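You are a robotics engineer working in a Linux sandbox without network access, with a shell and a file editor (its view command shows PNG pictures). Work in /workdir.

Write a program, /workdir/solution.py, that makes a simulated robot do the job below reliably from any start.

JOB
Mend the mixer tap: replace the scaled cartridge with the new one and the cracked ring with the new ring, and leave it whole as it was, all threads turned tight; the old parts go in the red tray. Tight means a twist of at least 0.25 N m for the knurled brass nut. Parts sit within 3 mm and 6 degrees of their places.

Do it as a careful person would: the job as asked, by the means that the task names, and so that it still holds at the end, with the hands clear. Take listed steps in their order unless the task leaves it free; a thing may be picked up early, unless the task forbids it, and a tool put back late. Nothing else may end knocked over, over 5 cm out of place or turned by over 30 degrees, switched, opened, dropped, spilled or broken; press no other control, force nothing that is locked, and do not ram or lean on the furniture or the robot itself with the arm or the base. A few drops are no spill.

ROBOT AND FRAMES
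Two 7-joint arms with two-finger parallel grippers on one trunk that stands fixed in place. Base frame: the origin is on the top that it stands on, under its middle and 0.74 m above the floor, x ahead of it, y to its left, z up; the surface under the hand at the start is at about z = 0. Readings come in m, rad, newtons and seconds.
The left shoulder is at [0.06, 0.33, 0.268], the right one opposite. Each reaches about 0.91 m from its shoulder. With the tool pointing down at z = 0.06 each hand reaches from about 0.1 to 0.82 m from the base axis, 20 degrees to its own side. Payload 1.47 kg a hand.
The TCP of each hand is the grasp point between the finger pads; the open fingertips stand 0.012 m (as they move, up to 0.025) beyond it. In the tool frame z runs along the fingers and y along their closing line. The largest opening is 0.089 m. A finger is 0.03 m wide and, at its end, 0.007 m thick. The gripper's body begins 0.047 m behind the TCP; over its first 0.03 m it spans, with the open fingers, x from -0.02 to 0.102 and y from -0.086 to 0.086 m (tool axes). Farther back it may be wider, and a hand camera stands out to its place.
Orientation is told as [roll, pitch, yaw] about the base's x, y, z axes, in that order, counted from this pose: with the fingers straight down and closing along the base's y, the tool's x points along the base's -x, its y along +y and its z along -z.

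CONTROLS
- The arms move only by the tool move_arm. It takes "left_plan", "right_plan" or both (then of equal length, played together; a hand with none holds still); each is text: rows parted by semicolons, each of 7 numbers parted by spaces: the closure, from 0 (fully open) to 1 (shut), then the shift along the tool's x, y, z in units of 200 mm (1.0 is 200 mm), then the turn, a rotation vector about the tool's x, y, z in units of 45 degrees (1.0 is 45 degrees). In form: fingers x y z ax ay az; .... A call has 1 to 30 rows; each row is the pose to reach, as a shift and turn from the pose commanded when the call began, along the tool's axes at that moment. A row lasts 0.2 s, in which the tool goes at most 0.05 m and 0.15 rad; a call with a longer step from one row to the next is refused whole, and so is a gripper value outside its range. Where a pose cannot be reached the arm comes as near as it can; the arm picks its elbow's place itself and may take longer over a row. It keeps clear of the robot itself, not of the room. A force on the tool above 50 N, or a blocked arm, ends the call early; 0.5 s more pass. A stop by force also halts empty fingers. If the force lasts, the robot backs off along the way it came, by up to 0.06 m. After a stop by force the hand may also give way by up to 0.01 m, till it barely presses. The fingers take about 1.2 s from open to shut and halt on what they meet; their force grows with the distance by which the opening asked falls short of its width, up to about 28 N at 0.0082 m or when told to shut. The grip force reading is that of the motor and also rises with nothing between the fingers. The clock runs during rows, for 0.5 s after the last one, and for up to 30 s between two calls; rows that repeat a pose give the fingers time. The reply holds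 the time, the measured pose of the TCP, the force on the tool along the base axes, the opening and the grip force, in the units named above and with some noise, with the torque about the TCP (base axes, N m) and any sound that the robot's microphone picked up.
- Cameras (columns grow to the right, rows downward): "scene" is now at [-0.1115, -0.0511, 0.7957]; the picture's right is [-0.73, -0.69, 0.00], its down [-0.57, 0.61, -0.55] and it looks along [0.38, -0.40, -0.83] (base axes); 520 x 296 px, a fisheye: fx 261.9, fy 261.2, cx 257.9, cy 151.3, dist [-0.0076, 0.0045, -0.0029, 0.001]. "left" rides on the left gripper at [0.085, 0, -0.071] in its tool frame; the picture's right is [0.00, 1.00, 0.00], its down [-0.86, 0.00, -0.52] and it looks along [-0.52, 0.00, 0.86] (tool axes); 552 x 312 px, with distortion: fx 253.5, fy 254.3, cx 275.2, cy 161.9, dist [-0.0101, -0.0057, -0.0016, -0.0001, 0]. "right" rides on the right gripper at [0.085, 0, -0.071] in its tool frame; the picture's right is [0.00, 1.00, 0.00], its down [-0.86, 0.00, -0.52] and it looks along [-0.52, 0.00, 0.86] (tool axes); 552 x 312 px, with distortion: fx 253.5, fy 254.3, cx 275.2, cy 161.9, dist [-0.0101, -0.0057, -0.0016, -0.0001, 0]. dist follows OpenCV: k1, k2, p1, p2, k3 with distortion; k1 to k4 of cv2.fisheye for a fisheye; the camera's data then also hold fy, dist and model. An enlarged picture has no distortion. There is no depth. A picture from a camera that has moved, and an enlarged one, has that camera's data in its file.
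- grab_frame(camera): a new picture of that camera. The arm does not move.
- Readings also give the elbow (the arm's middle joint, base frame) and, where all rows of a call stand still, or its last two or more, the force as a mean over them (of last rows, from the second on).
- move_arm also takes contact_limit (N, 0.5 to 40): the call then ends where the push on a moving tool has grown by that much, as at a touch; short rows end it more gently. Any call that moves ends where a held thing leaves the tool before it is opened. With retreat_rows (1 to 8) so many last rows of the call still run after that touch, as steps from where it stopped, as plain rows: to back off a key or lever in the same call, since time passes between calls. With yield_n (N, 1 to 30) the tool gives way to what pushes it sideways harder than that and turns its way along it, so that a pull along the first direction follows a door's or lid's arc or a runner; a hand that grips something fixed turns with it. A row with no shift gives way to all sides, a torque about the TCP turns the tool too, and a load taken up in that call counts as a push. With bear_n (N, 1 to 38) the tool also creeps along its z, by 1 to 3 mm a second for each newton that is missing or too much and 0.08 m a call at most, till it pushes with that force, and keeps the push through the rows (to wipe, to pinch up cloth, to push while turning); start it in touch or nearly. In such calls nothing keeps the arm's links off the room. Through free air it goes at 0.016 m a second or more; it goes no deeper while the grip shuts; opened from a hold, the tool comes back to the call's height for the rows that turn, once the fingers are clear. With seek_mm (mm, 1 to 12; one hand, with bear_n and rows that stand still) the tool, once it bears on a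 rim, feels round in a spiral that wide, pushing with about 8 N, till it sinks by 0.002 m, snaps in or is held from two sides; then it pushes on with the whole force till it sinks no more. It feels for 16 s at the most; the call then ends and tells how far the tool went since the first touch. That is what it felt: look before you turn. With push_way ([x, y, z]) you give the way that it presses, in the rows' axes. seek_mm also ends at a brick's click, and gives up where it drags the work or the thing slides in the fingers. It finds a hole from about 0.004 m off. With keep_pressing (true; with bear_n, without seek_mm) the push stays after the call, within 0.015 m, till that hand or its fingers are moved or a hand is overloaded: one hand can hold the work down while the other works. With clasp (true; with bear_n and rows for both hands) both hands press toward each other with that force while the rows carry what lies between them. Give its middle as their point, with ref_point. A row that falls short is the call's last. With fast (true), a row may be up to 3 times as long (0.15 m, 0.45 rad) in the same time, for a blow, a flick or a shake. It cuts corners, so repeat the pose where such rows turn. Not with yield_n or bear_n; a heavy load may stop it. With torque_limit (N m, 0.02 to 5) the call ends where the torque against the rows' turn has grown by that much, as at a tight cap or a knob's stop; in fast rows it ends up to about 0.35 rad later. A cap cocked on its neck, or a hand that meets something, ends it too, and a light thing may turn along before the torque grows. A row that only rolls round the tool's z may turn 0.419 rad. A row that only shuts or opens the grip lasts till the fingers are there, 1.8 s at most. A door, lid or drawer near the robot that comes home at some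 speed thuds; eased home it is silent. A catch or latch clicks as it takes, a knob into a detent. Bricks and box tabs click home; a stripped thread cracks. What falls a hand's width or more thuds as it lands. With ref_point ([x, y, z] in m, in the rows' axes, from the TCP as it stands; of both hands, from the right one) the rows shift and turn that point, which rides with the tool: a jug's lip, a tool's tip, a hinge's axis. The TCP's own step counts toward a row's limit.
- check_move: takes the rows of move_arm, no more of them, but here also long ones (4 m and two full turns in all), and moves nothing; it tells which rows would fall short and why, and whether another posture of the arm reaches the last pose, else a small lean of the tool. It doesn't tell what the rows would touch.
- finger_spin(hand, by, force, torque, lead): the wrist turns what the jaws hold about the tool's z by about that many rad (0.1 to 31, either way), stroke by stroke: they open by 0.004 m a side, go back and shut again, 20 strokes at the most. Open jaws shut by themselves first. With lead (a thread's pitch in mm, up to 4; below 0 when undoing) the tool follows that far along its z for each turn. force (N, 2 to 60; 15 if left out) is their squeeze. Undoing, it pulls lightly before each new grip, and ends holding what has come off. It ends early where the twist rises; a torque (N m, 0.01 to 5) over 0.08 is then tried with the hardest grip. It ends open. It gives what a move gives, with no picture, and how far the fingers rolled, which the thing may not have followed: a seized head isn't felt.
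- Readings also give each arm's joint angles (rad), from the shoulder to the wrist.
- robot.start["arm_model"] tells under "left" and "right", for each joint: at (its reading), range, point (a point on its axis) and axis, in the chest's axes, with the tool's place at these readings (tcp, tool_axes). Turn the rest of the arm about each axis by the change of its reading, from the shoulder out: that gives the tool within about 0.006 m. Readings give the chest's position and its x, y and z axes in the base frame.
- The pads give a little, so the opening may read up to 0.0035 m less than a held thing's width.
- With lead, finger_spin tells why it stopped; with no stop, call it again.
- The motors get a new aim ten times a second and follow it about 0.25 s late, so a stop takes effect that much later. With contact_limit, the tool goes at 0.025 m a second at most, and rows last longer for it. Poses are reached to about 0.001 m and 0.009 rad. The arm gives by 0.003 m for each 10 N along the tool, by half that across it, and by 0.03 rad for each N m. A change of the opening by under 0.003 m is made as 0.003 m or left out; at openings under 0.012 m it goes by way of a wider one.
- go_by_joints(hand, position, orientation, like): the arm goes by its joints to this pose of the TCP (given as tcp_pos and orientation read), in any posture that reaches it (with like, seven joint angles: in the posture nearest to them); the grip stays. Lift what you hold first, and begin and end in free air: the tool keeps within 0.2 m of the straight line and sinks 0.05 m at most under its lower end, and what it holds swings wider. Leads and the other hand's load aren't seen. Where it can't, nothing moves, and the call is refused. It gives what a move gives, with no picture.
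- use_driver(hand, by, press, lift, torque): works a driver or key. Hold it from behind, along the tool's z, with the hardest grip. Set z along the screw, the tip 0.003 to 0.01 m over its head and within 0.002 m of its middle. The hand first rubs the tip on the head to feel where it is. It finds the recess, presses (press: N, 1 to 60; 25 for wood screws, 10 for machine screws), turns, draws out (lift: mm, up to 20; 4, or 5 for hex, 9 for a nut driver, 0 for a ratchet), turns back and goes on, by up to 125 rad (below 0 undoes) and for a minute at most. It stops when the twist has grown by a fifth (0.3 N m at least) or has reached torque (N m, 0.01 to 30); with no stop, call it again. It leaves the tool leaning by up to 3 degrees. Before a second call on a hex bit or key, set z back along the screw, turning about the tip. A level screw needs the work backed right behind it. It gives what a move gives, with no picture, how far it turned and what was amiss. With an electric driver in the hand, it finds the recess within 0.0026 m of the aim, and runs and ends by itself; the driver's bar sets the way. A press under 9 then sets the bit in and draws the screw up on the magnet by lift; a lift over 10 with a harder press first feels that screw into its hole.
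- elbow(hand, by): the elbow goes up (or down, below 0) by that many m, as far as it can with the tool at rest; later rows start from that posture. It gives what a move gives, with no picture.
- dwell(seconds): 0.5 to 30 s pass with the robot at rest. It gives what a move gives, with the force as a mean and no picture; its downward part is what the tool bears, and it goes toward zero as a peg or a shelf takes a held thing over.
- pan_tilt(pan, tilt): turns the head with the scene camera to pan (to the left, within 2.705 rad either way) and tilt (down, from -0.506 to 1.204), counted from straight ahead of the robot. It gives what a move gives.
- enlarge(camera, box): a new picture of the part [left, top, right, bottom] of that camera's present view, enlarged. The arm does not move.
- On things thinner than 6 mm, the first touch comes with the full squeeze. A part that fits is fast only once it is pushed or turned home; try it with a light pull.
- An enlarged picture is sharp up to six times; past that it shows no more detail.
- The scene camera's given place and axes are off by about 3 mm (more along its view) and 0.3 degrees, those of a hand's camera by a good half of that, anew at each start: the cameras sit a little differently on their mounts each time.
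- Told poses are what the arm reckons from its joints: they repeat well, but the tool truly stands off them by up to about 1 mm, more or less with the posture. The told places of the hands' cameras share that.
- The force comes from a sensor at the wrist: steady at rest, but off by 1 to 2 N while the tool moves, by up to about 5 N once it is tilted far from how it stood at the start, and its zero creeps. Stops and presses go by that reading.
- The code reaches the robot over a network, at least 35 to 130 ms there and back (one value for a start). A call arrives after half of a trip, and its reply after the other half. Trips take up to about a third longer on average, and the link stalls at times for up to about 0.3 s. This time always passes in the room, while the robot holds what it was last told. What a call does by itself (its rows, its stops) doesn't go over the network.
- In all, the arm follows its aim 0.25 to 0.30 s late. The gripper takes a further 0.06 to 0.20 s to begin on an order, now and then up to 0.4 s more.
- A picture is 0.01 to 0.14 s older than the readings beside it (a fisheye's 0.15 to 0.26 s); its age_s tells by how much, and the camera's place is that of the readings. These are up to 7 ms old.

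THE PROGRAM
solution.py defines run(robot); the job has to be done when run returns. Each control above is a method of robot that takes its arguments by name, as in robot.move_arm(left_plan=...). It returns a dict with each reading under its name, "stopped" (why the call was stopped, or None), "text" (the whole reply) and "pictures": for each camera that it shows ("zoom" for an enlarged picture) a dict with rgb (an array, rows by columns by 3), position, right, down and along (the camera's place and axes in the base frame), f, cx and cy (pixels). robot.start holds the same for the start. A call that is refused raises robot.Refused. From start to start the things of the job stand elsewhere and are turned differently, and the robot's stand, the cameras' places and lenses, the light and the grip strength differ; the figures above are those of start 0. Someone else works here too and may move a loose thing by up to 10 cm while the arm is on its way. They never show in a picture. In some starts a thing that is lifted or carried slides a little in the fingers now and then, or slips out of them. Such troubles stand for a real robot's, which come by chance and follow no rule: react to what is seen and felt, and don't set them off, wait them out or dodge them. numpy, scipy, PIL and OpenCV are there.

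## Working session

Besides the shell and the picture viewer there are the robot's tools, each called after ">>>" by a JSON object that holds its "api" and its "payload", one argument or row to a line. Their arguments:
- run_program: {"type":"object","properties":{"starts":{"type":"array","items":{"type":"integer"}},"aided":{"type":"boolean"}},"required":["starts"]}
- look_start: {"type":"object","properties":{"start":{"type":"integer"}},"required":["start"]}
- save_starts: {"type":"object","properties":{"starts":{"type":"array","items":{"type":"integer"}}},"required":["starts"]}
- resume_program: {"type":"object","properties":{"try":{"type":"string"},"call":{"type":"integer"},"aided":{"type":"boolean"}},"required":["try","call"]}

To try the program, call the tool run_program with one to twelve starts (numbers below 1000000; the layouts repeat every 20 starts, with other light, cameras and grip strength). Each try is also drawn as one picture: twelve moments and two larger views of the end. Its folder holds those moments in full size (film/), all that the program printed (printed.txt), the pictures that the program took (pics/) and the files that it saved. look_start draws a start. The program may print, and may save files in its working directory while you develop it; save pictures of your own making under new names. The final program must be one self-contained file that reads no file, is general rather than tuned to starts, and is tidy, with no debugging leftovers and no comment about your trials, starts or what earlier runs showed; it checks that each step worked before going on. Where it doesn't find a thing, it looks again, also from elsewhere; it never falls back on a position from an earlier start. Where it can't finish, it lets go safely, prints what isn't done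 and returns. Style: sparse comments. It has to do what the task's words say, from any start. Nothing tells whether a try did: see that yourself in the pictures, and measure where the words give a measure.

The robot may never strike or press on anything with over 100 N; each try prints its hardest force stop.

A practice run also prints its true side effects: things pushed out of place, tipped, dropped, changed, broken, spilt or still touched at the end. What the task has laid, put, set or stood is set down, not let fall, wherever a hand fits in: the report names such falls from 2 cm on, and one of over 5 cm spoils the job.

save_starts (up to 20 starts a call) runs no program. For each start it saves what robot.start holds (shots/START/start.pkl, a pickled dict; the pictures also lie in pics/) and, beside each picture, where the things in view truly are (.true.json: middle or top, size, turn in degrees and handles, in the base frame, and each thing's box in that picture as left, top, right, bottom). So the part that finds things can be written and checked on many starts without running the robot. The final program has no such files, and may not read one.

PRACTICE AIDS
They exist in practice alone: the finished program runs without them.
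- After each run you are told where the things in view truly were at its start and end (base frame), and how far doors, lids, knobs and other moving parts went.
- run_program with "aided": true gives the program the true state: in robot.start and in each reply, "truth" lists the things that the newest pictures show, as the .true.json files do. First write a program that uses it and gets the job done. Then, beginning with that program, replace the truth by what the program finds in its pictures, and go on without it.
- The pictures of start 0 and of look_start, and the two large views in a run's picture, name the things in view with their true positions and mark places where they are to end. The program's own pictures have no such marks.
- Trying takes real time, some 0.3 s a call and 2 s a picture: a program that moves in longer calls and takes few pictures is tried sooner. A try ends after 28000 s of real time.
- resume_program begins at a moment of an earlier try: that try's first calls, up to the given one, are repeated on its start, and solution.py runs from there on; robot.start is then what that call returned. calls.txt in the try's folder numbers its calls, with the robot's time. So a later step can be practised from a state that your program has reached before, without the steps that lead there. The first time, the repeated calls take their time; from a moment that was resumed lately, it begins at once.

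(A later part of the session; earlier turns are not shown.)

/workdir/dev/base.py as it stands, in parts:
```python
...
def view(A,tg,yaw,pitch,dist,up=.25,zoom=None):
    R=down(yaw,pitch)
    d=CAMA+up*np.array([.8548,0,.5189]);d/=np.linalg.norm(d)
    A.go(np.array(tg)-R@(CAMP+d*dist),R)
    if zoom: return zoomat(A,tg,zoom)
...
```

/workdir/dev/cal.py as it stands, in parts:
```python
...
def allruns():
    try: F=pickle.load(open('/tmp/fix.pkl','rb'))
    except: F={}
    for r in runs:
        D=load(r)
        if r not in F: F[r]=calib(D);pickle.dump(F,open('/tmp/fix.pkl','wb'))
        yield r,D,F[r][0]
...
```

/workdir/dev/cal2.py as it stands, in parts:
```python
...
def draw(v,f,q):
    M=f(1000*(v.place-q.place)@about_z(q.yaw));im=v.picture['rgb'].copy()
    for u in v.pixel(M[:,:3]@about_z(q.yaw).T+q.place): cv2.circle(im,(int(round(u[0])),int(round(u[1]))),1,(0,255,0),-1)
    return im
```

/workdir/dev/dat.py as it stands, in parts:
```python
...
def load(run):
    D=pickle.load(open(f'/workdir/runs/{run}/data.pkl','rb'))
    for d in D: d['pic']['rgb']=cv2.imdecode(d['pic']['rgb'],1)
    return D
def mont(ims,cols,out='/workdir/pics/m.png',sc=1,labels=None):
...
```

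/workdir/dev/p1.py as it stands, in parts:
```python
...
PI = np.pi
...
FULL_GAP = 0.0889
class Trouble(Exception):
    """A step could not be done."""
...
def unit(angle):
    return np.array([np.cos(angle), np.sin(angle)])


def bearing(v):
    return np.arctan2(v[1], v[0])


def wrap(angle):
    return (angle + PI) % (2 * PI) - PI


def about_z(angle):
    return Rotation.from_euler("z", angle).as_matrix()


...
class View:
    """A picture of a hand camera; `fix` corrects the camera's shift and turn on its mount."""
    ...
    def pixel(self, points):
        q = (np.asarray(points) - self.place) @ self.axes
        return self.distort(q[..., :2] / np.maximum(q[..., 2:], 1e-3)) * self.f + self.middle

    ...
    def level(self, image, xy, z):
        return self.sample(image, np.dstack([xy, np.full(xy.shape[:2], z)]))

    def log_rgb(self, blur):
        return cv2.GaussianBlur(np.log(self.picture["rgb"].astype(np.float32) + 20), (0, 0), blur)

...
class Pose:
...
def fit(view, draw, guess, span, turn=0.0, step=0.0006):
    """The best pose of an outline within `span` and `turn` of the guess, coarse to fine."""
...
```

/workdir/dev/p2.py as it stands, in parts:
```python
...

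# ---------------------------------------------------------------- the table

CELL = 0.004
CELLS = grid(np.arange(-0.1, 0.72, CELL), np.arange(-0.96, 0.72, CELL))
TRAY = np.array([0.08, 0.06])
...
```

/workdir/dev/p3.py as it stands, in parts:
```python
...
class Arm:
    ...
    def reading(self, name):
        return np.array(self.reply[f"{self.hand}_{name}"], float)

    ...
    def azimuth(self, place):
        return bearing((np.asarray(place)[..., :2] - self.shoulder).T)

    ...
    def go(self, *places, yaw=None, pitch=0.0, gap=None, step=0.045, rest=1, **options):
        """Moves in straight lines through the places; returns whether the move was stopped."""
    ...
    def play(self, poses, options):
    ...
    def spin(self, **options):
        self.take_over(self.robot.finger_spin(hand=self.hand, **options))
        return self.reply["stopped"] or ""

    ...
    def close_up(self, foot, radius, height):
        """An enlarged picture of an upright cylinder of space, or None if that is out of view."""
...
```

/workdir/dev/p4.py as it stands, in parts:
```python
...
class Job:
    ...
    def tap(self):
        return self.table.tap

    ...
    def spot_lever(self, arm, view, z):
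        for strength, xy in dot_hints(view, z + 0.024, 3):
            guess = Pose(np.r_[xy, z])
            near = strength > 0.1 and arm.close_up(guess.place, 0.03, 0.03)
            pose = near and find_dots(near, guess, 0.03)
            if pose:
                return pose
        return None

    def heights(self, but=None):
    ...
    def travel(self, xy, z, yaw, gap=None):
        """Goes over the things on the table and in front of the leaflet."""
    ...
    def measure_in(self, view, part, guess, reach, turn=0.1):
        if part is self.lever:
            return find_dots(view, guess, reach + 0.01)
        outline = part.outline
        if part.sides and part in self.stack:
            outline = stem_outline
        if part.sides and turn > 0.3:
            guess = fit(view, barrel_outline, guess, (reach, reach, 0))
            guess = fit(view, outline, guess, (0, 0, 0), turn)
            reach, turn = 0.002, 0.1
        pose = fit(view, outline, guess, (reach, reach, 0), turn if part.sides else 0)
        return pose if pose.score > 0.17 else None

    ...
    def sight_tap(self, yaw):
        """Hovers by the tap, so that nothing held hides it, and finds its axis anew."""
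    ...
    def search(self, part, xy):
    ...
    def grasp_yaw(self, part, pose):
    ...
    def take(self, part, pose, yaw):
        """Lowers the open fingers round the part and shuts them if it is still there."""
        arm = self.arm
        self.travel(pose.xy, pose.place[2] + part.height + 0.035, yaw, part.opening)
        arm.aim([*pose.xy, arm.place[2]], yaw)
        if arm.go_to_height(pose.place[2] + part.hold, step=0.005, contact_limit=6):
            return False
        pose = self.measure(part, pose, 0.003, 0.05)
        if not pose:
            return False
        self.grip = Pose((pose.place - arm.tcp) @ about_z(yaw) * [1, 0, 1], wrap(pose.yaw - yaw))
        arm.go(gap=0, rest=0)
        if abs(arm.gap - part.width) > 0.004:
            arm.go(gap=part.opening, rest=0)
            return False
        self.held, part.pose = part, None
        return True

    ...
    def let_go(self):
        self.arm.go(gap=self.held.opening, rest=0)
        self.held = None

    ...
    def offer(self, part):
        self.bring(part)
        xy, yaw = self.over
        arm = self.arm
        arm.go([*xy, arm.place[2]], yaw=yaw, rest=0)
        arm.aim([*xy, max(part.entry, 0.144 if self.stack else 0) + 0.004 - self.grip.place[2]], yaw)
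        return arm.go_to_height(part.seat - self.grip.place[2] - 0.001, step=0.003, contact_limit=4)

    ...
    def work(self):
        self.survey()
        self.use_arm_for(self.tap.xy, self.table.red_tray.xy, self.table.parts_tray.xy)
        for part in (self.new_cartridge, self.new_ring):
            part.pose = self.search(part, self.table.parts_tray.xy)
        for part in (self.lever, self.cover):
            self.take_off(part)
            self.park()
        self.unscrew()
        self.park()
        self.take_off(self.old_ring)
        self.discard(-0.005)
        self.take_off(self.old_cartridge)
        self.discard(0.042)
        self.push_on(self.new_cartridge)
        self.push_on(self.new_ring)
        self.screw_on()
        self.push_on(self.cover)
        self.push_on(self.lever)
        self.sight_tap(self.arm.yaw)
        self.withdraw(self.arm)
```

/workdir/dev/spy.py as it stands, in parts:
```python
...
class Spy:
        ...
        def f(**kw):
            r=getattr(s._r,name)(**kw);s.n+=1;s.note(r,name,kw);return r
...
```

```bash
cd /workdir && cat dev/dat.py dev/cal.py dev/cal2.py; ls dev; ls shots | head -30; grep -B1 -A8 "finger_spin" runs/013_start8/log.txt | cut -c1-400 | head -40
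```

```text
import pickle,cv2,numpy as np,glob
def load(run):
    D=pickle.load(open(f'/workdir/runs/{run}/data.pkl','rb'))
    for d in D: d['pic']['rgb']=cv2.imdecode(d['pic']['rgb'],1)
    return D
def mont(ims,cols,out='/workdir/pics/m.png',sc=1,labels=None):
    ims=[cv2.resize(i,None,fx=sc,fy=sc,interpolation=cv2.INTER_AREA) if sc!=1 else i for i in ims]
    ims=[np.dstack([i]*3) if i.ndim==2 else i for i in ims]
    h=max(i.shape[0] for i in ims);w=max(i.shape[1] for i in ims)
    W=np.zeros((h*((len(ims)+cols-1)//cols),w*cols,3),np.uint8)
    for k,i in enumerate(ims):
        y,x=(k//cols)*h,(k%cols)*w
        W[y:y+i.shape[0],x:x+i.shape[1]]=np.clip(i,0,255)
        if labels: cv2.putText(W,labels[k],(x+2,y+11),0,.4,(255,255,0),1)
    cv2.imwrite(out,W[...,::-1])
import sys;sys.path.insert(0,'/workdir/dev')
from dat import *
from vis import *
from base import ori2R,yaw_of
import glob,os
np.set_printoptions(precision=2,suppress=True,linewidth=200)
runs=sorted(os.path.basename(os.path.dirname(p)) for p in glob.glob('/workdir/runs/01[12]*/data.pkl'))
def calib(D,z=.157):
    obs=[]
    for d in D:
        if d['tag']=='dots':
            t=d['truth']['chrome cover'];v=View(d['pic'])
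            f=find_dots(v,t['centre'],z)
            obs.append((dict(d['pic'],rgb=d['pic']['rgb'][:1,:1]),v.pixel([*f[0],z])))
    def res(x):
        return np.r_[np.concatenate([(View(p,x[:6]).point(uv,z)-x[6:8])/.0002 for p,uv in obs]),x[:3]/.002,x[3:6]/.003]
    s=least_squares(res,np.r_[np.zeros(6),t['centre'][:2]],x_scale=.001)
    return s.x[:6],s.x[6:8],s.fun[:-6]*.2
def allruns():
    try: F=pickle.load(open('/tmp/fix.pkl','rb'))
    except: F={}
    for r in runs:
        D=load(r)
        if r not in F: F[r]=calib(D);pickle.dump(F,open('/tmp/fix.pkl','wb'))
        yield r,D,F[r][0]
def cyaw(v): return np.arctan2(v.A[1,0],v.A[0,0])-PI/2
import sys;sys.path.insert(0,'/workdir/dev')
from cal import allruns,load,mont,ori2R,runs
exec(open('/workdir/dev/p1.py').read()+open('/workdir/dev/p2.py').read())
np.set_printoptions(precision=2,suppress=True,linewidth=220)
def draw(v,f,q):
    M=f(1000*(v.place-q.place)@about_z(q.yaw));im=v.picture['rgb'].copy()
    for u in v.pixel(M[:,:3]@about_z(q.yaw).T+q.place): cv2.circle(im,(int(round(u[0])),int(round(u[1]))),1,(0,255,0),-1)
    return im
base.py
cal.py
cal2.py
dat.py
e1.py
e2.py
e3.py
e4.py
e5.py
e6.py
e7.py
mont.py
p1.py
p2.py
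p3.py
p4.py
plan.py
spy.py
vis.py
0
1
10
11
12
13
14
15
16
17
18
19
2
3
4
5
6
7
8
9
94 128.6 unscrew l  {'contact_limit': 6} [0.3502, 0.0982, 0.126] [0.002, 0.0, -0.073] F [-0.1, 0.0, -0.1] M [-0.01, -0.02, -0.01] g 0.068 0
95 199.2 unscrew l finger_spin {'by': -30, 'lead': -2, 'force': 25} [0.3501, 0.098, 0.1311] [0.005, -0.012, -0.942] F [-0.2, 0.0, -0.3] M [-0.01, -0.03, 0.0] g 0.068 0 fingers rolled: -17.977 strokes: 6
      TRUTH knurled brass nut [0.35, 0.098, 0.116] -107.0 0 [0.103, 0.129]
96 245.1 unscrew l finger_spin {'by': -30, 'lead': -2, 'force': 25} [0.3486, 0.0992, 0.1381] [-0.002, -0.014, -0.424] F [-0.2, 0.1, -1.0] M [-0.03, -0.04, -0.01] g 0.0456 28 fingers rolled: -7.854 strokes: 5 stopped: it has come off its thread and is still held
      TRUTH knurled brass nut [0.349, 0.099, 0.122] -57.0 1 [0.108, 0.136]
97 246.4 park/set_down:nut/travel l   [0.3485, 0.0994, 0.2349] [-0.004, -0.014, -0.422] F [-0.2, 0.2, -0.9] M [-0.03, -0.04, -0.01] g 0.0456 28
      TRUTH knurled brass nut [0.349, 0.099, 0.219] -57.0 1 [0.205, 0.233]
98 251.0 park/set_down:nut/travel l   [0.2881, -0.0252, 0.2351] [0.001, -0.009, -3.082] F [0.0, -0.3, -0.8] M [0.03, 0.0, -0.02] g 0.0456 28
      TRUTH knurled brass nut [0.287, -0.025, 0.219] 151.0 1 [0.205, 0.233]
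99 255.6 park/set_down:nut/travel l   [0.2256, -0.1541, 0.2346] [0.002, -0.005, 0.532] F [-0.4, 0.2, -0.6] M [-0.04, -0.06, -0.01] g 0.0456 27
      TRUTH knurled brass nut [0.226, -0.153, 0.218] -2.0 1 [0.205, 0.232]
100 257.0 park/set_down:nut/travel l   [0.2124, -0.1796, 0.2347] [0.003, 0.003, 0.0] F [0.0, 0.2, -0.9] M [-0.04, 0.0, -0.01] g 0.0456 27
--
      TRUTH knurled brass nut [0.347, 0.101, 0.118] -125.0 0 [0.105, 0.131]
241 461.8 screw_on l finger_spin {'by': 30, 'lead': 2, 'force': 25, 'torque': 0.4} [0.3478, 0.1001, 0.1327] [0.003, -0.004, 1.798] F [-0.2, -0.1, 0.1] M [0.01, -0.04, -0.01] g 0.068 0 fingers rolled: 3.491 strokes: 4 stopped: the twist at the wrist rose to the torque asked for
      TRUTH new cartridge [0.347, 0.101, 0.116] -150.0 2 [0.083, 0.15]
      TRUTH new ring [0.347, 0.1, 0.122] 152.0 1 [0.117, 0.126]
      TRUTH knurled brass nut [0.347, 0.101, 0.116] 8.0 0 [0.103, 0.129]
242 463.1 push_on/offer/bring/fetch/locate:cover/travel l   [0.3479, 0.1007, 0.2351] [0.002, -0.002, 1.798] F [0.0, 0.0, 0.1] M [0.0, 0.0, -0.01] g 0.068 0
243 465.7 push_on/offer/bring/fetch/locate:cover/travel l   [0.2857, -0.1432, 0.2347] [0.004, -0.004, 1.312] F [-0.4, 0.3, -0.1] M [-0.05, -0.05, -0.01] g 0.0759 0
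244 467.3 push_on/offer/bring/fetch/locate:cover/travel l   [0.2843, -0.1434, 0.1151] [0.0, 0.0, 1.312] F [-0.1, 0.1, 0.0] M [-0.02, -0.01, -0.01] g 0.0759 0
245 pic 53 push_on/offer/bring/fetch/locate/measure:cover zoom
       fit cover_outline (284.5 -143.9 0.0 y-55.9 s0.38) -> (283.9 -143.6 0.0 y-55.9 s0.35)
```

View /workdir/runs/013_start1/film.png

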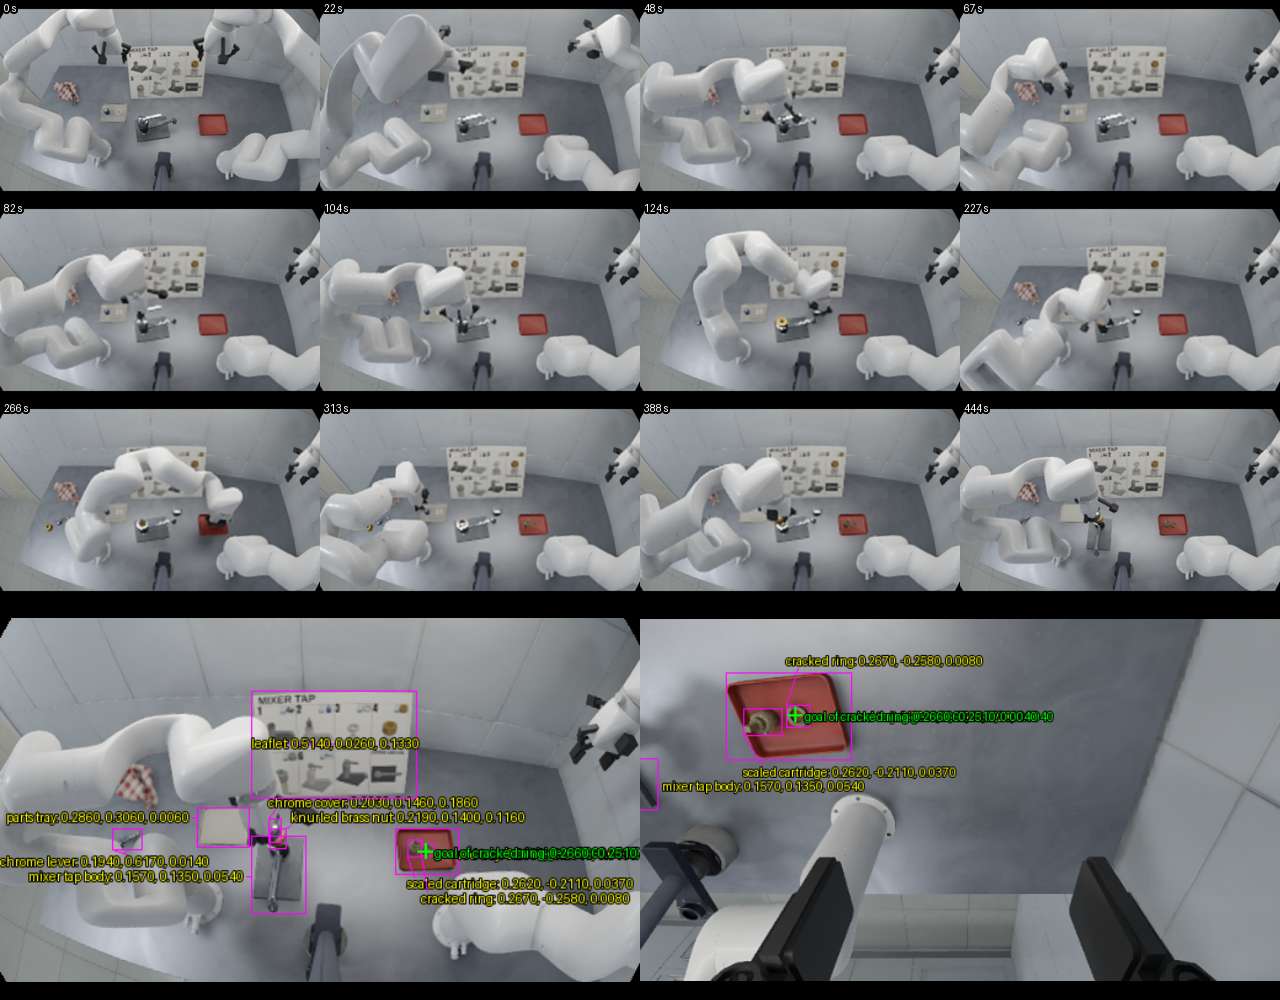

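```bash
cd /workdir && cat > /tmp/a.py <<'E'
import sys;sys.path.insert(0,'/workdir/dev')
from cal2 import *
ims=[];L=[]
for r in ['013_start1','013_start4','013_start8']:
    D=load(r)
    for i,d in enumerate(D):
        if 'new_cartridge' in d['tag'] and d['cam']=='zoom' and d.get('fits') and ('search' in d['tag'] or 'fetch' in d['tag']):
            im=d['pic']['rgb'];ims.append(cv2.resize(im,None,fx=300/im.shape[0],fy=300/im.shape[0],interpolation=cv2.INTER_AREA)[:,:320]);L.append(f"{r[-2:]} {i} t{d['truth']['new cartridge']['yaw']} f{np.degrees(wrap(d['fits'][-1][2])):.0f} s{d['fits'][-1][3]:.2f}")
print(len(ims));mont(ims[:20],4,labels=L)
from collections import Counter
D=load('012_start8');print([(i,d['tag']) for i,d in enumerate(D)])
E
python3 /tmp/a.py
```

```text
9
[(0, 'start'), (1, 'start'), (2, 'start'), (3, 'survey'), (4, 'survey'), (5, 'hover'), (6, 'dots'), (7, 'dots'), (8, 'dots'), (9, 'dots'), (10, 'dots'), (11, 'dots'), (12, 'grip'), (13, 'held0'), (14, 'held1'), (15, 'parked chrome lever'), (16, 'cover on'), (17, 'grip'), (18, 'held0'), (19, 'held1'), (20, 'parked chrome cover'), (21, 'nut on'), (22, 'grip'), (23, 'held0'), (24, 'held1'), (25, 'parked knurled brass nut'), (26, 'ring on'), (27, 'grip'), (28, 'held0'), (29, 'held1'), (30, 'parked cracked ring'), (31, 'stem'), (32, 'grip'), (33, 'held0'), (34, 'held1'), (35, 'parked scaled cartridge'), (36, 'collar'), (37, 'collar'), (38, 'collar'), (39, 'over new cartridge'), (40, 'near new cartridge'), (41, 'over new ring'), (42, 'near new ring')]
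```

View /workdir/pics/m.png

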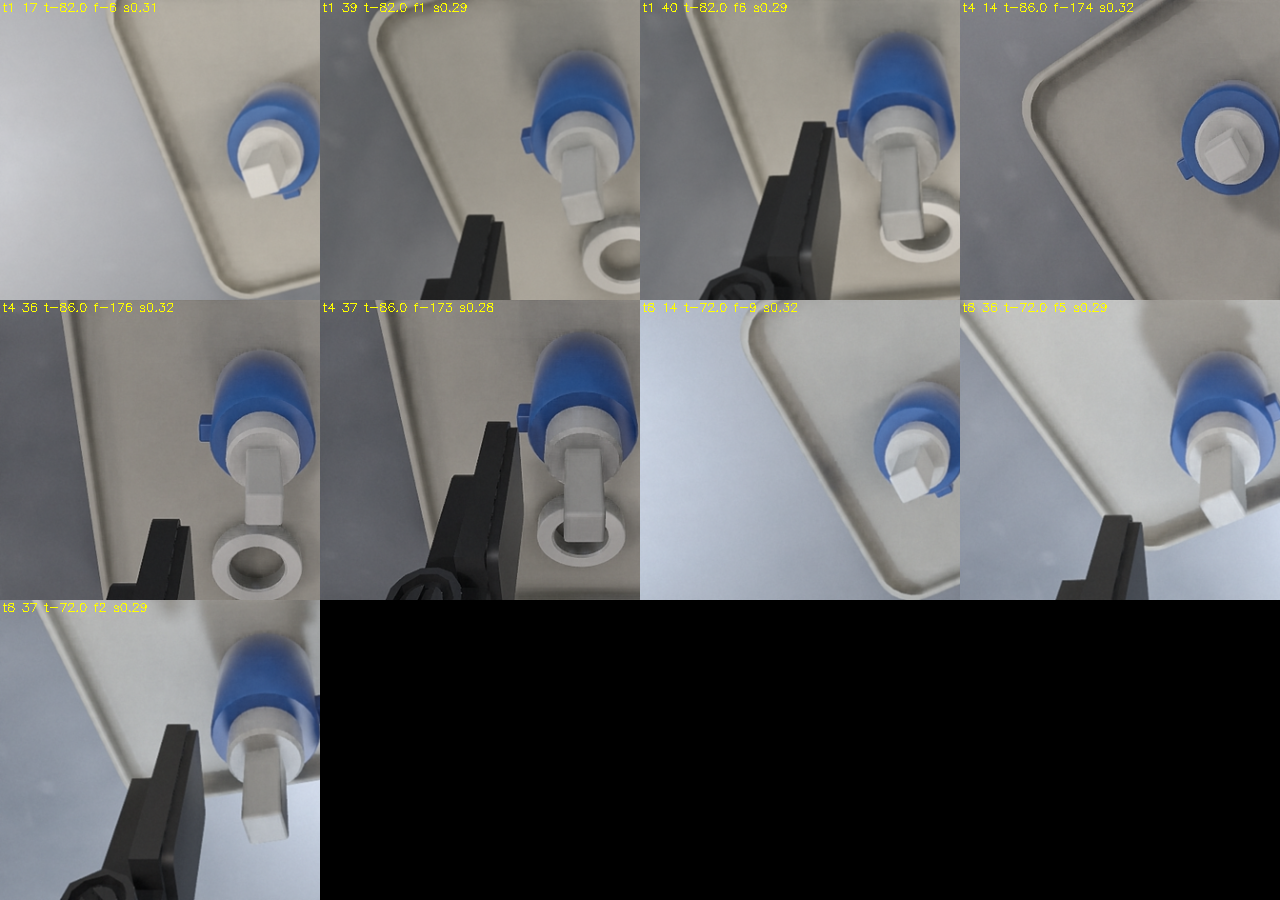

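```bash
cd /workdir && cat >> dev/p2.py <<'E'
E
python3 - <<'E'
s=open('/workdir/dev/p2.py').read()
s=s.replace('''

# ---------------------------------------------------------------- the table
''','''

def lug_yaw(view, foot):
    """A cartridge's yaw, seen from above: its lug is where the barrel's colour stands out."""
    image = view.log_rgb(1.5)
    image -= 0.8 * image.mean(2, keepdims=True)
    yaws = np.radians(np.arange(0, 360, 2))

    def colours(radii, z):
        rings = np.multiply.outer(radii, unit(yaws - PI / 2).T)
        return view.level(image, foot[:2] + rings, foot[2] + z)[0].mean(0)

    barrel = np.median(colours((0.012, 0.013), 0.034), 0)
    unlike = np.linalg.norm(colours((0.0165, 0.017, 0.0175), 0.0287) - barrel, axis=1)
    unlike = ndi.uniform_filter1d(unlike, 7, mode="wrap")
    beside = np.minimum(np.roll(unlike, 10), np.roll(unlike, -10))
    k = (beside - unlike).argmax()
    return yaws[k] if unlike[k] < 0.6 * beside[k] else None


# ---------------------------------------------------------------- the table
''')
open('/workdir/dev/p2.py','w').write(s)
E
cat > /tmp/a.py <<'E'
import sys;sys.path.insert(0,'/workdir/dev')
from cal2 import *
for r,D,fix in allruns():
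    o=[]
    for d in D:
        if d['tag'] in('over new cartridge','near new cartridge'):
            v=View(d['pic'],fix);t=d['truth']['new cartridge']
            g=fit(v,barrel_outline,Pose(np.r_[t['centre'][:2],.004]),(.006,.006,0))
            y=lug_yaw(v,g.place)
            e=v.place-g.place
            o.append('tilt %.0f cam-lug %.0f err %s'%(np.degrees(np.arctan2(np.hypot(*e[:2]),e[2])),np.degrees(wrap(bearing(e)-np.radians(t['yaw']-90))),None if y is None else round(np.degrees(wrap(y-np.radians(t['yaw']))))))
    print(r,t['yaw'],o)
E
python3 /tmp/a.py
```

```text
011_start0 -109.0 ['tilt 17 cam-lug -89 err -3', 'tilt 25 cam-lug -89 err -5']
011_start2 -88.0 ['tilt 17 cam-lug -90 err -124', 'tilt 24 cam-lug -89 err -48']
011_start3 -82.0 ['tilt 16 cam-lug -91 err 12', 'tilt 25 cam-lug -90 err -38']
011_start5 -82.0 []
012_start10 -100.0 ['tilt 16 cam-lug -91 err 10', 'tilt 25 cam-lug -90 err 46']
012_start11 -71.0 ['tilt 17 cam-lug -88 err 9', 'tilt 25 cam-lug -88 err 3']
012_start12 -97.0 ['tilt 17 cam-lug -88 err -117', 'tilt 24 cam-lug -88 err 45']
012_start13 -79.0 ['tilt 17 cam-lug -89 err -5', 'tilt 25 cam-lug -89 err -5']
012_start14 -80.0 ['tilt 17 cam-lug -90 err -6', 'tilt 25 cam-lug -89 err -4']
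012_start15 -100.0 ['tilt 17 cam-lug -88 err -2', 'tilt 25 cam-lug -88 err 48']
012_start16 -85.0 ['tilt 16 cam-lug -89 err 15', 'tilt 24 cam-lug -89 err -135']
012_start4 -86.0 ['tilt 17 cam-lug -87 err -6', 'tilt 25 cam-lug -87 err 48']
012_start6 -97.0 ['tilt 17 cam-lug -90 err -49', 'tilt 25 cam-lug -89 err -47']
012_start7 -99.0 ['tilt 16 cam-lug -91 err -5', 'tilt 24 cam-lug -90 err -5']
012_start8 -72.0 ['tilt 16 cam-lug -89 err 10', 'tilt 25 cam-lug -89 err -4']
012_start9 -101.0 ['tilt 17 cam-lug -86 err -3', 'tilt 24 cam-lug -87 err -5']
```

```bash
cd /workdir && python3 - <<'E'
s=open('/workdir/dev/p2.py').read()
a=s.index('def lug_yaw');b=s.index('# ---------------------------------------------------------------- the table')
s=s[:a]+'''def lug_yaw(view, foot):
    """A cartridge's yaw from where its barrel's colour stands out beyond the barrel, or None."""
    image = view.log_rgb(1.5)
    image -= 0.85 * image.mean(2, keepdims=True)
    yaws = np.radians(np.arange(0, 360, 2))
    ways, eye = unit(yaws - PI / 2).T, view.place - foot

    def colours(r, z):
        return view.level(image, foot[:2] + r * ways[None], foot[2] + z)[0][0]

    rays = [eye[:2] + (0.0173 * ways - eye[:2]) * (eye[2] - z) / (eye[2] - 0.027) for z in np.linspace(0, 0.034, 9)]
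    beyond = np.linalg.norm(rays, axis=-1).min(0) > 0.0158
    unlike = np.linalg.norm(colours(0.0173, 0.027) - np.median(colours(0.013, 0.034), 0), axis=1)
    lug = beyond & (unlike < 0.55 * np.median(unlike[beyond]))
    middle = unit(yaws[lug]).sum(1)
    return bearing(middle) if 6 <= lug.sum() <= 18 and np.linalg.norm(middle) > 0.9 * lug.sum() else None


'''+s[b:]
open('/workdir/dev/p2.py','w').write(s)
E
python3 /tmp/a.py
cat > /tmp/b.py <<'E'
import sys;sys.path.insert(0,'/workdir/dev')
from cal2 import *
for r in ['013_start1','013_start4','013_start8']:
    D=load(r)
    for i,d in enumerate(D):
        if 'new_cartridge' in d['tag'] and d['cam']=='zoom' and d.get('fits') and ('search' in d['tag'] or 'fetch' in d['tag']):
            v=View(d['pic'],d['fix']);t=d['truth']['new cartridge'];p=d['fits'][-1][1]
            y=lug_yaw(v,p);e=v.place-p
            print(r,i,'tilt %.0f cam-lug %.0f err %s'%(np.degrees(np.arctan2(np.hypot(*e[:2]),e[2])),np.degrees(wrap(bearing(e)-np.radians(t['yaw']-90))),None if y is None else round(np.degrees(wrap(y-np.radians(t['yaw']))))))
E
python3 /tmp/b.py
```

```text
011_start0 -109.0 ['tilt 17 cam-lug -89 err 0', 'tilt 25 cam-lug -89 err -3']
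011_start2 -88.0 ['tilt 17 cam-lug -90 err -1', 'tilt 24 cam-lug -89 err None']
011_start3 -82.0 ['tilt 16 cam-lug -91 err 13', 'tilt 25 cam-lug -90 err 3']
011_start5 -82.0 []
012_start10 -100.0 ['tilt 16 cam-lug -91 err 12', 'tilt 25 cam-lug -90 err -2']
012_start11 -71.0 ['tilt 17 cam-lug -88 err 14', 'tilt 25 cam-lug -88 err 2']
012_start12 -97.0 ['tilt 17 cam-lug -88 err -2', 'tilt 24 cam-lug -88 err 1']
012_start13 -79.0 ['tilt 17 cam-lug -89 err -1', 'tilt 25 cam-lug -89 err -2']
012_start14 -80.0 ['tilt 17 cam-lug -90 err -2', 'tilt 25 cam-lug -89 err 1']
012_start15 -100.0 ['tilt 17 cam-lug -88 err 1', 'tilt 25 cam-lug -88 err 0']
012_start16 -85.0 ['tilt 16 cam-lug -89 err 15', 'tilt 24 cam-lug -89 err None']
012_start4 -86.0 ['tilt 17 cam-lug -87 err -2', 'tilt 25 cam-lug -87 err 1']
012_start6 -97.0 ['tilt 17 cam-lug -90 err 1', 'tilt 25 cam-lug -89 err None']
012_start7 -99.0 ['tilt 16 cam-lug -91 err -1', 'tilt 24 cam-lug -90 err -1']
012_start8 -72.0 ['tilt 16 cam-lug -89 err 15', 'tilt 25 cam-lug -89 err 1']
012_start9 -101.0 ['tilt 17 cam-lug -86 err 0', 'tilt 24 cam-lug -87 err -1']
013_start1 17 tilt 15 cam-lug 139 err None
013_start1 39 tilt 25 cam-lug -103 err -6
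013_start1 40 tilt 31 cam-lug -96 err -5
013_start4 14 tilt 7 cam-lug -139 err 0
013_start4 36 tilt 25 cam-lug -87 err -2
013_start4 37 tilt 31 cam-lug -89 err -4
013_start8 14 tilt 16 cam-lug 135 err None
013_start8 36 tilt 25 cam-lug 63 err -3
013_start8 37 tilt 31 cam-lug 77 err None
```

```bash
cd /workdir && cat > /tmp/a2.py <<'E'
import sys;sys.path.insert(0,'/workdir/dev')
from cal2 import *
ims=[]
for r,D,fix in allruns():
    if r not in('011_start3','012_start10','012_start8','012_start16','011_start2','012_start6'): continue
    for d in D:
        if d['tag'] in('over new cartridge','near new cartridge'):
            v=View(d['pic'],fix);t=d['truth']['new cartridge']
            g=fit(v,barrel_outline,Pose(np.r_[t['centre'][:2],.004]),(.006,.006,0));g.yaw=np.radians(t['yaw'])
            im=draw(v,cartridge_outline,g);c=v.pixel(g.place+[0,0,.03]).astype(int);h=int(v.f[0]*.035/np.linalg.norm(v.place-g.place-[0,0,.03]))
            im=np.pad(im,((h,h),(h,h),(0,0)))[c[1]:c[1]+2*h,c[0]:c[0]+2*h]
            ims.append(cv2.resize(im,(300,300),interpolation=cv2.INTER_AREA))
mont(ims,4)
E
python3 /tmp/a2.py
```

```text
(no output)
```

View /workdir/pics/m.png

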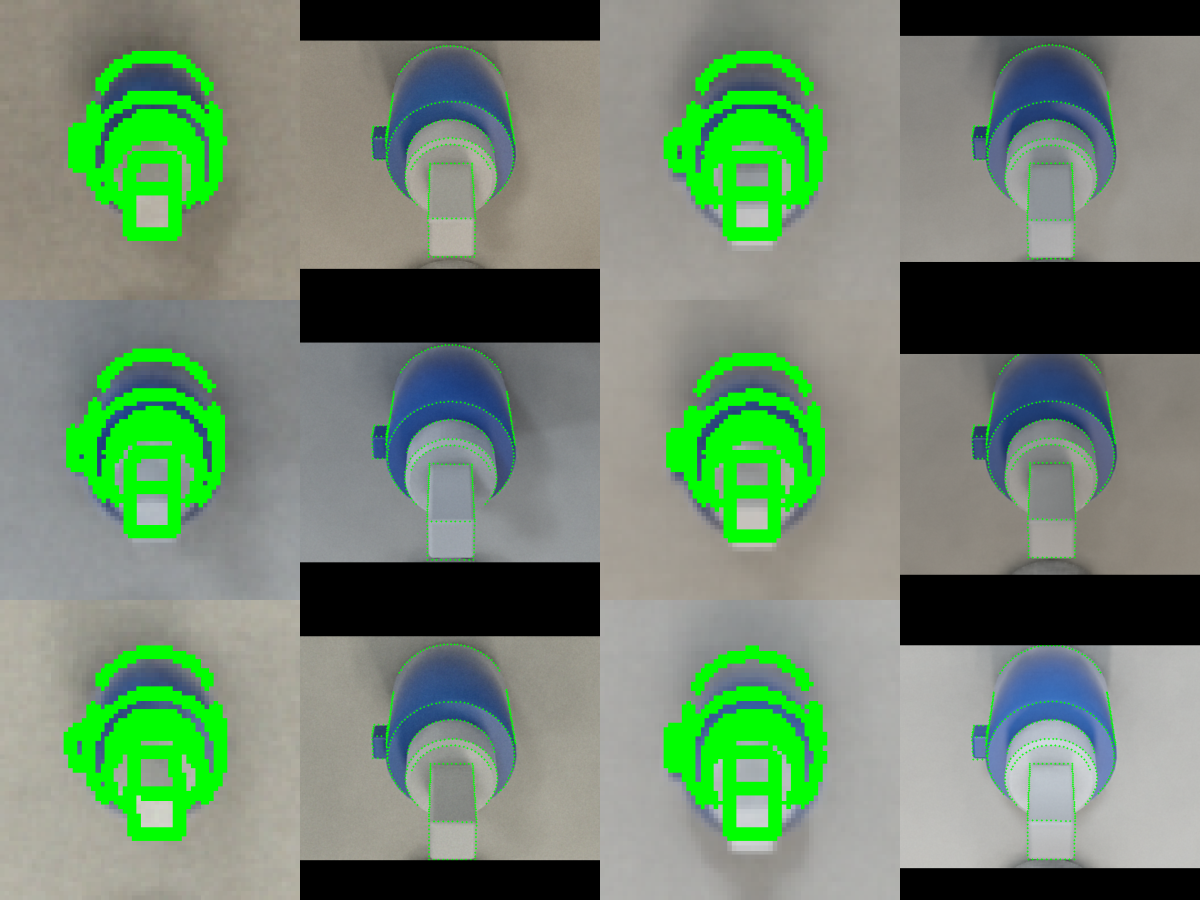

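```bash
cd /workdir && python3 - <<'E'
s=open('/workdir/dev/p2.py').read()
a=s.index('def lug_yaw');b=s.index('# ---------------------------------------------------------------- the table')
s=s[:a]+'''def blueness(view, foot, r, z, ways):
    image = view.log_rgb(1.5)
    return view.level(image[..., 2] - image[..., 0], foot[:2] + r * ways[None], foot[2] + z)[0][0]


def lug_yaw(view, foot):
    """The new cartridge's yaw from the blue that stands out beyond its barrel, or None."""
    yaws = np.radians(np.arange(0, 360, 2))
    ways, eye = unit(yaws - PI / 2).T, view.place - foot
    shares = (eye[2] - np.linspace(0, 0.034, 9)) / (eye[2] - 0.027)
    rays = eye[:2] + np.multiply.outer(shares, 0.0173 * ways - eye[:2])
    beyond = np.linalg.norm(rays, axis=-1).min(0) > 0.016
    blue = blueness(view, foot, 0.0173, 0.027, ways)
    lug = beyond & (blue > np.median(blue[beyond]) + 0.25)
    middle = unit(yaws[lug]).sum(1)
    return bearing(middle) if 6 <= lug.sum() <= 20 and np.linalg.norm(middle) > 0.9 * lug.sum() else None


'''+s[b:]
open('/workdir/dev/p2.py','w').write(s)
E
python3 /tmp/a.py | sed 's/tilt [0-9]* cam-lug -[0-9]* //g' | tr '\n' ';'; echo; python3 /tmp/b.py
```

```text
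011_start0 -109.0 ['err -1', 'err -3'];011_start2 -88.0 ['err None', 'err -2'];011_start3 -82.0 ['err 12', 'err -2'];011_start5 -82.0 [];012_start10 -100.0 ['err 9', 'err -2'];012_start11 -71.0 ['err None', 'err -1'];012_start12 -97.0 ['err -2', 'err -1'];012_start13 -79.0 ['err -1', 'err -2'];012_start14 -80.0 ['err -2', 'err -2'];012_start15 -100.0 ['err 1', 'err -2'];012_start16 -85.0 ['err 14', 'err -1'];012_start4 -86.0 ['err -3', 'err -2'];012_start6 -97.0 ['err 1', 'err -1'];012_start7 -99.0 ['err -1', 'err -1'];012_start8 -72.0 ['err 12', 'err -2'];012_start9 -101.0 ['err 0', 'err -1'];
013_start1 17 tilt 15 cam-lug 139 err None
013_start1 39 tilt 25 cam-lug -103 err -7
013_start1 40 tilt 31 cam-lug -96 err -6
013_start4 14 tilt 7 cam-lug -139 err 0
013_start4 36 tilt 25 cam-lug -87 err -2
013_start4 37 tilt 31 cam-lug -89 err -4
013_start8 14 tilt 16 cam-lug 135 err None
013_start8 36 tilt 25 cam-lug 63 err -3
013_start8 37 tilt 31 cam-lug 77 err 3
```

```bash
cd /workdir && python3 - <<'E'
s=open('/workdir/dev/p4.py').read()
s=s.replace('''        if part.sides and turn > 0.3:
            guess = fit(view, barrel_outline, guess, (reach, reach, 0))
            guess = fit(view, outline, guess, (0, 0, 0), turn)
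            reach, turn = 0.002, 0.1
''','''        if part.sides and turn > 0.3:
            outline, turn = barrel_outline, 0
''')
s=s.replace('''        for part in (self.new_cartridge, self.new_ring):
            part.pose = self.search(part, self.table.parts_tray.xy)
''','''        for part in (self.new_ring, self.new_cartridge):
            part.pose = self.search(part, self.table.parts_tray.xy)
''')
s=s.replace('''                if pose:
                    return pose
        raise Trouble(f"the {part.name} is not to be found")
''','''                if pose and part.sides:
                    pose = self.find_lug(part, pose)
                if pose:
                    return pose
        raise Trouble(f"the {part.name} is not to be found")

    def find_lug(self, part, pose):
        yaw = self.arm.yaw
        self.travel(pose.xy + 0.085 * unit(yaw), 0.15, yaw)
        view = self.arm.close_up(pose.place, part.radius + 0.008, part.height)
        pose = fit(view, neck_outline, pose, (0.004, 0.004, 0))
        yaw = lug_yaw(view, pose.place)
        return None if yaw is None else self.measure_in(view, part, Pose(pose.place, yaw), 0.002)
''')
s=s.replace('''        arm.go(gap=0, rest=0)
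        if abs(arm.gap''','''        if part.sides == 4:
            self.grip.yaw = round(self.grip.yaw / (PI / 2)) * PI / 2
        arm.go(gap=0, rest=0)
        if abs(arm.gap''')
open('/workdir/dev/p4.py','w').write(s)
E
cat > dev/t1.py <<'E'
def tweak(job,S):
    def roll(arm,a,**k):
        return arm.play([(arm.place,arm.R@about_z(a))]+[(arm.place,arm.R@about_z(a))]*k.pop('rest',1),k)
    def screw_on():
        arm=job.arm;job.offer(job.nut)
        for _ in range(4):
            if arm.spin(by=30,lead=2,force=25): break
        job.held=None;arm.closure=1-job.nut.opening/FULL_GAP;job.stack.append(job.nut)
        arm.close_up(np.r_[job.tap.xy,.098],.03,.03)
        yaw=arm.azimuth(job.tap.xy)+5.2
        arm.go(arm.place,yaw=yaw,gap=job.nut.opening)
        m0=arm.reading('moment')[2]
        arm.go(gap=0,rest=1)
        for k in range(40):
            roll(arm,.05)
            if abs(arm.reading('moment')[2]-m0)>.32: break
        arm.go(gap=job.nut.opening,rest=0)
    job.screw_on=screw_on
    work=job.work
    wd=job.withdraw
    def withdraw(arm):
        if len(job.stack)==5 and job.new_ring in job.stack:
            seated=Pose(np.r_[job.tap.xy,.133],job.tap.yaw)
            yaw=job.grasp_yaw(job.lever,seated);job.sight_tap(yaw)
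            job.take(job.lever,Pose(np.r_[job.tap.xy,.133],job.tap.yaw),yaw)
            for k in range(8): roll(arm,.02)
            job.let_go()
        wd(arm)
    job.withdraw=withdraw
E
cat dev/p1.py dev/p2.py dev/p3.py dev/p4.py dev/t1.py dev/spy.py > solution.py && python3 -c "import ast;ast.parse(open('solution.py').read())"
```

```text
(no output)
```

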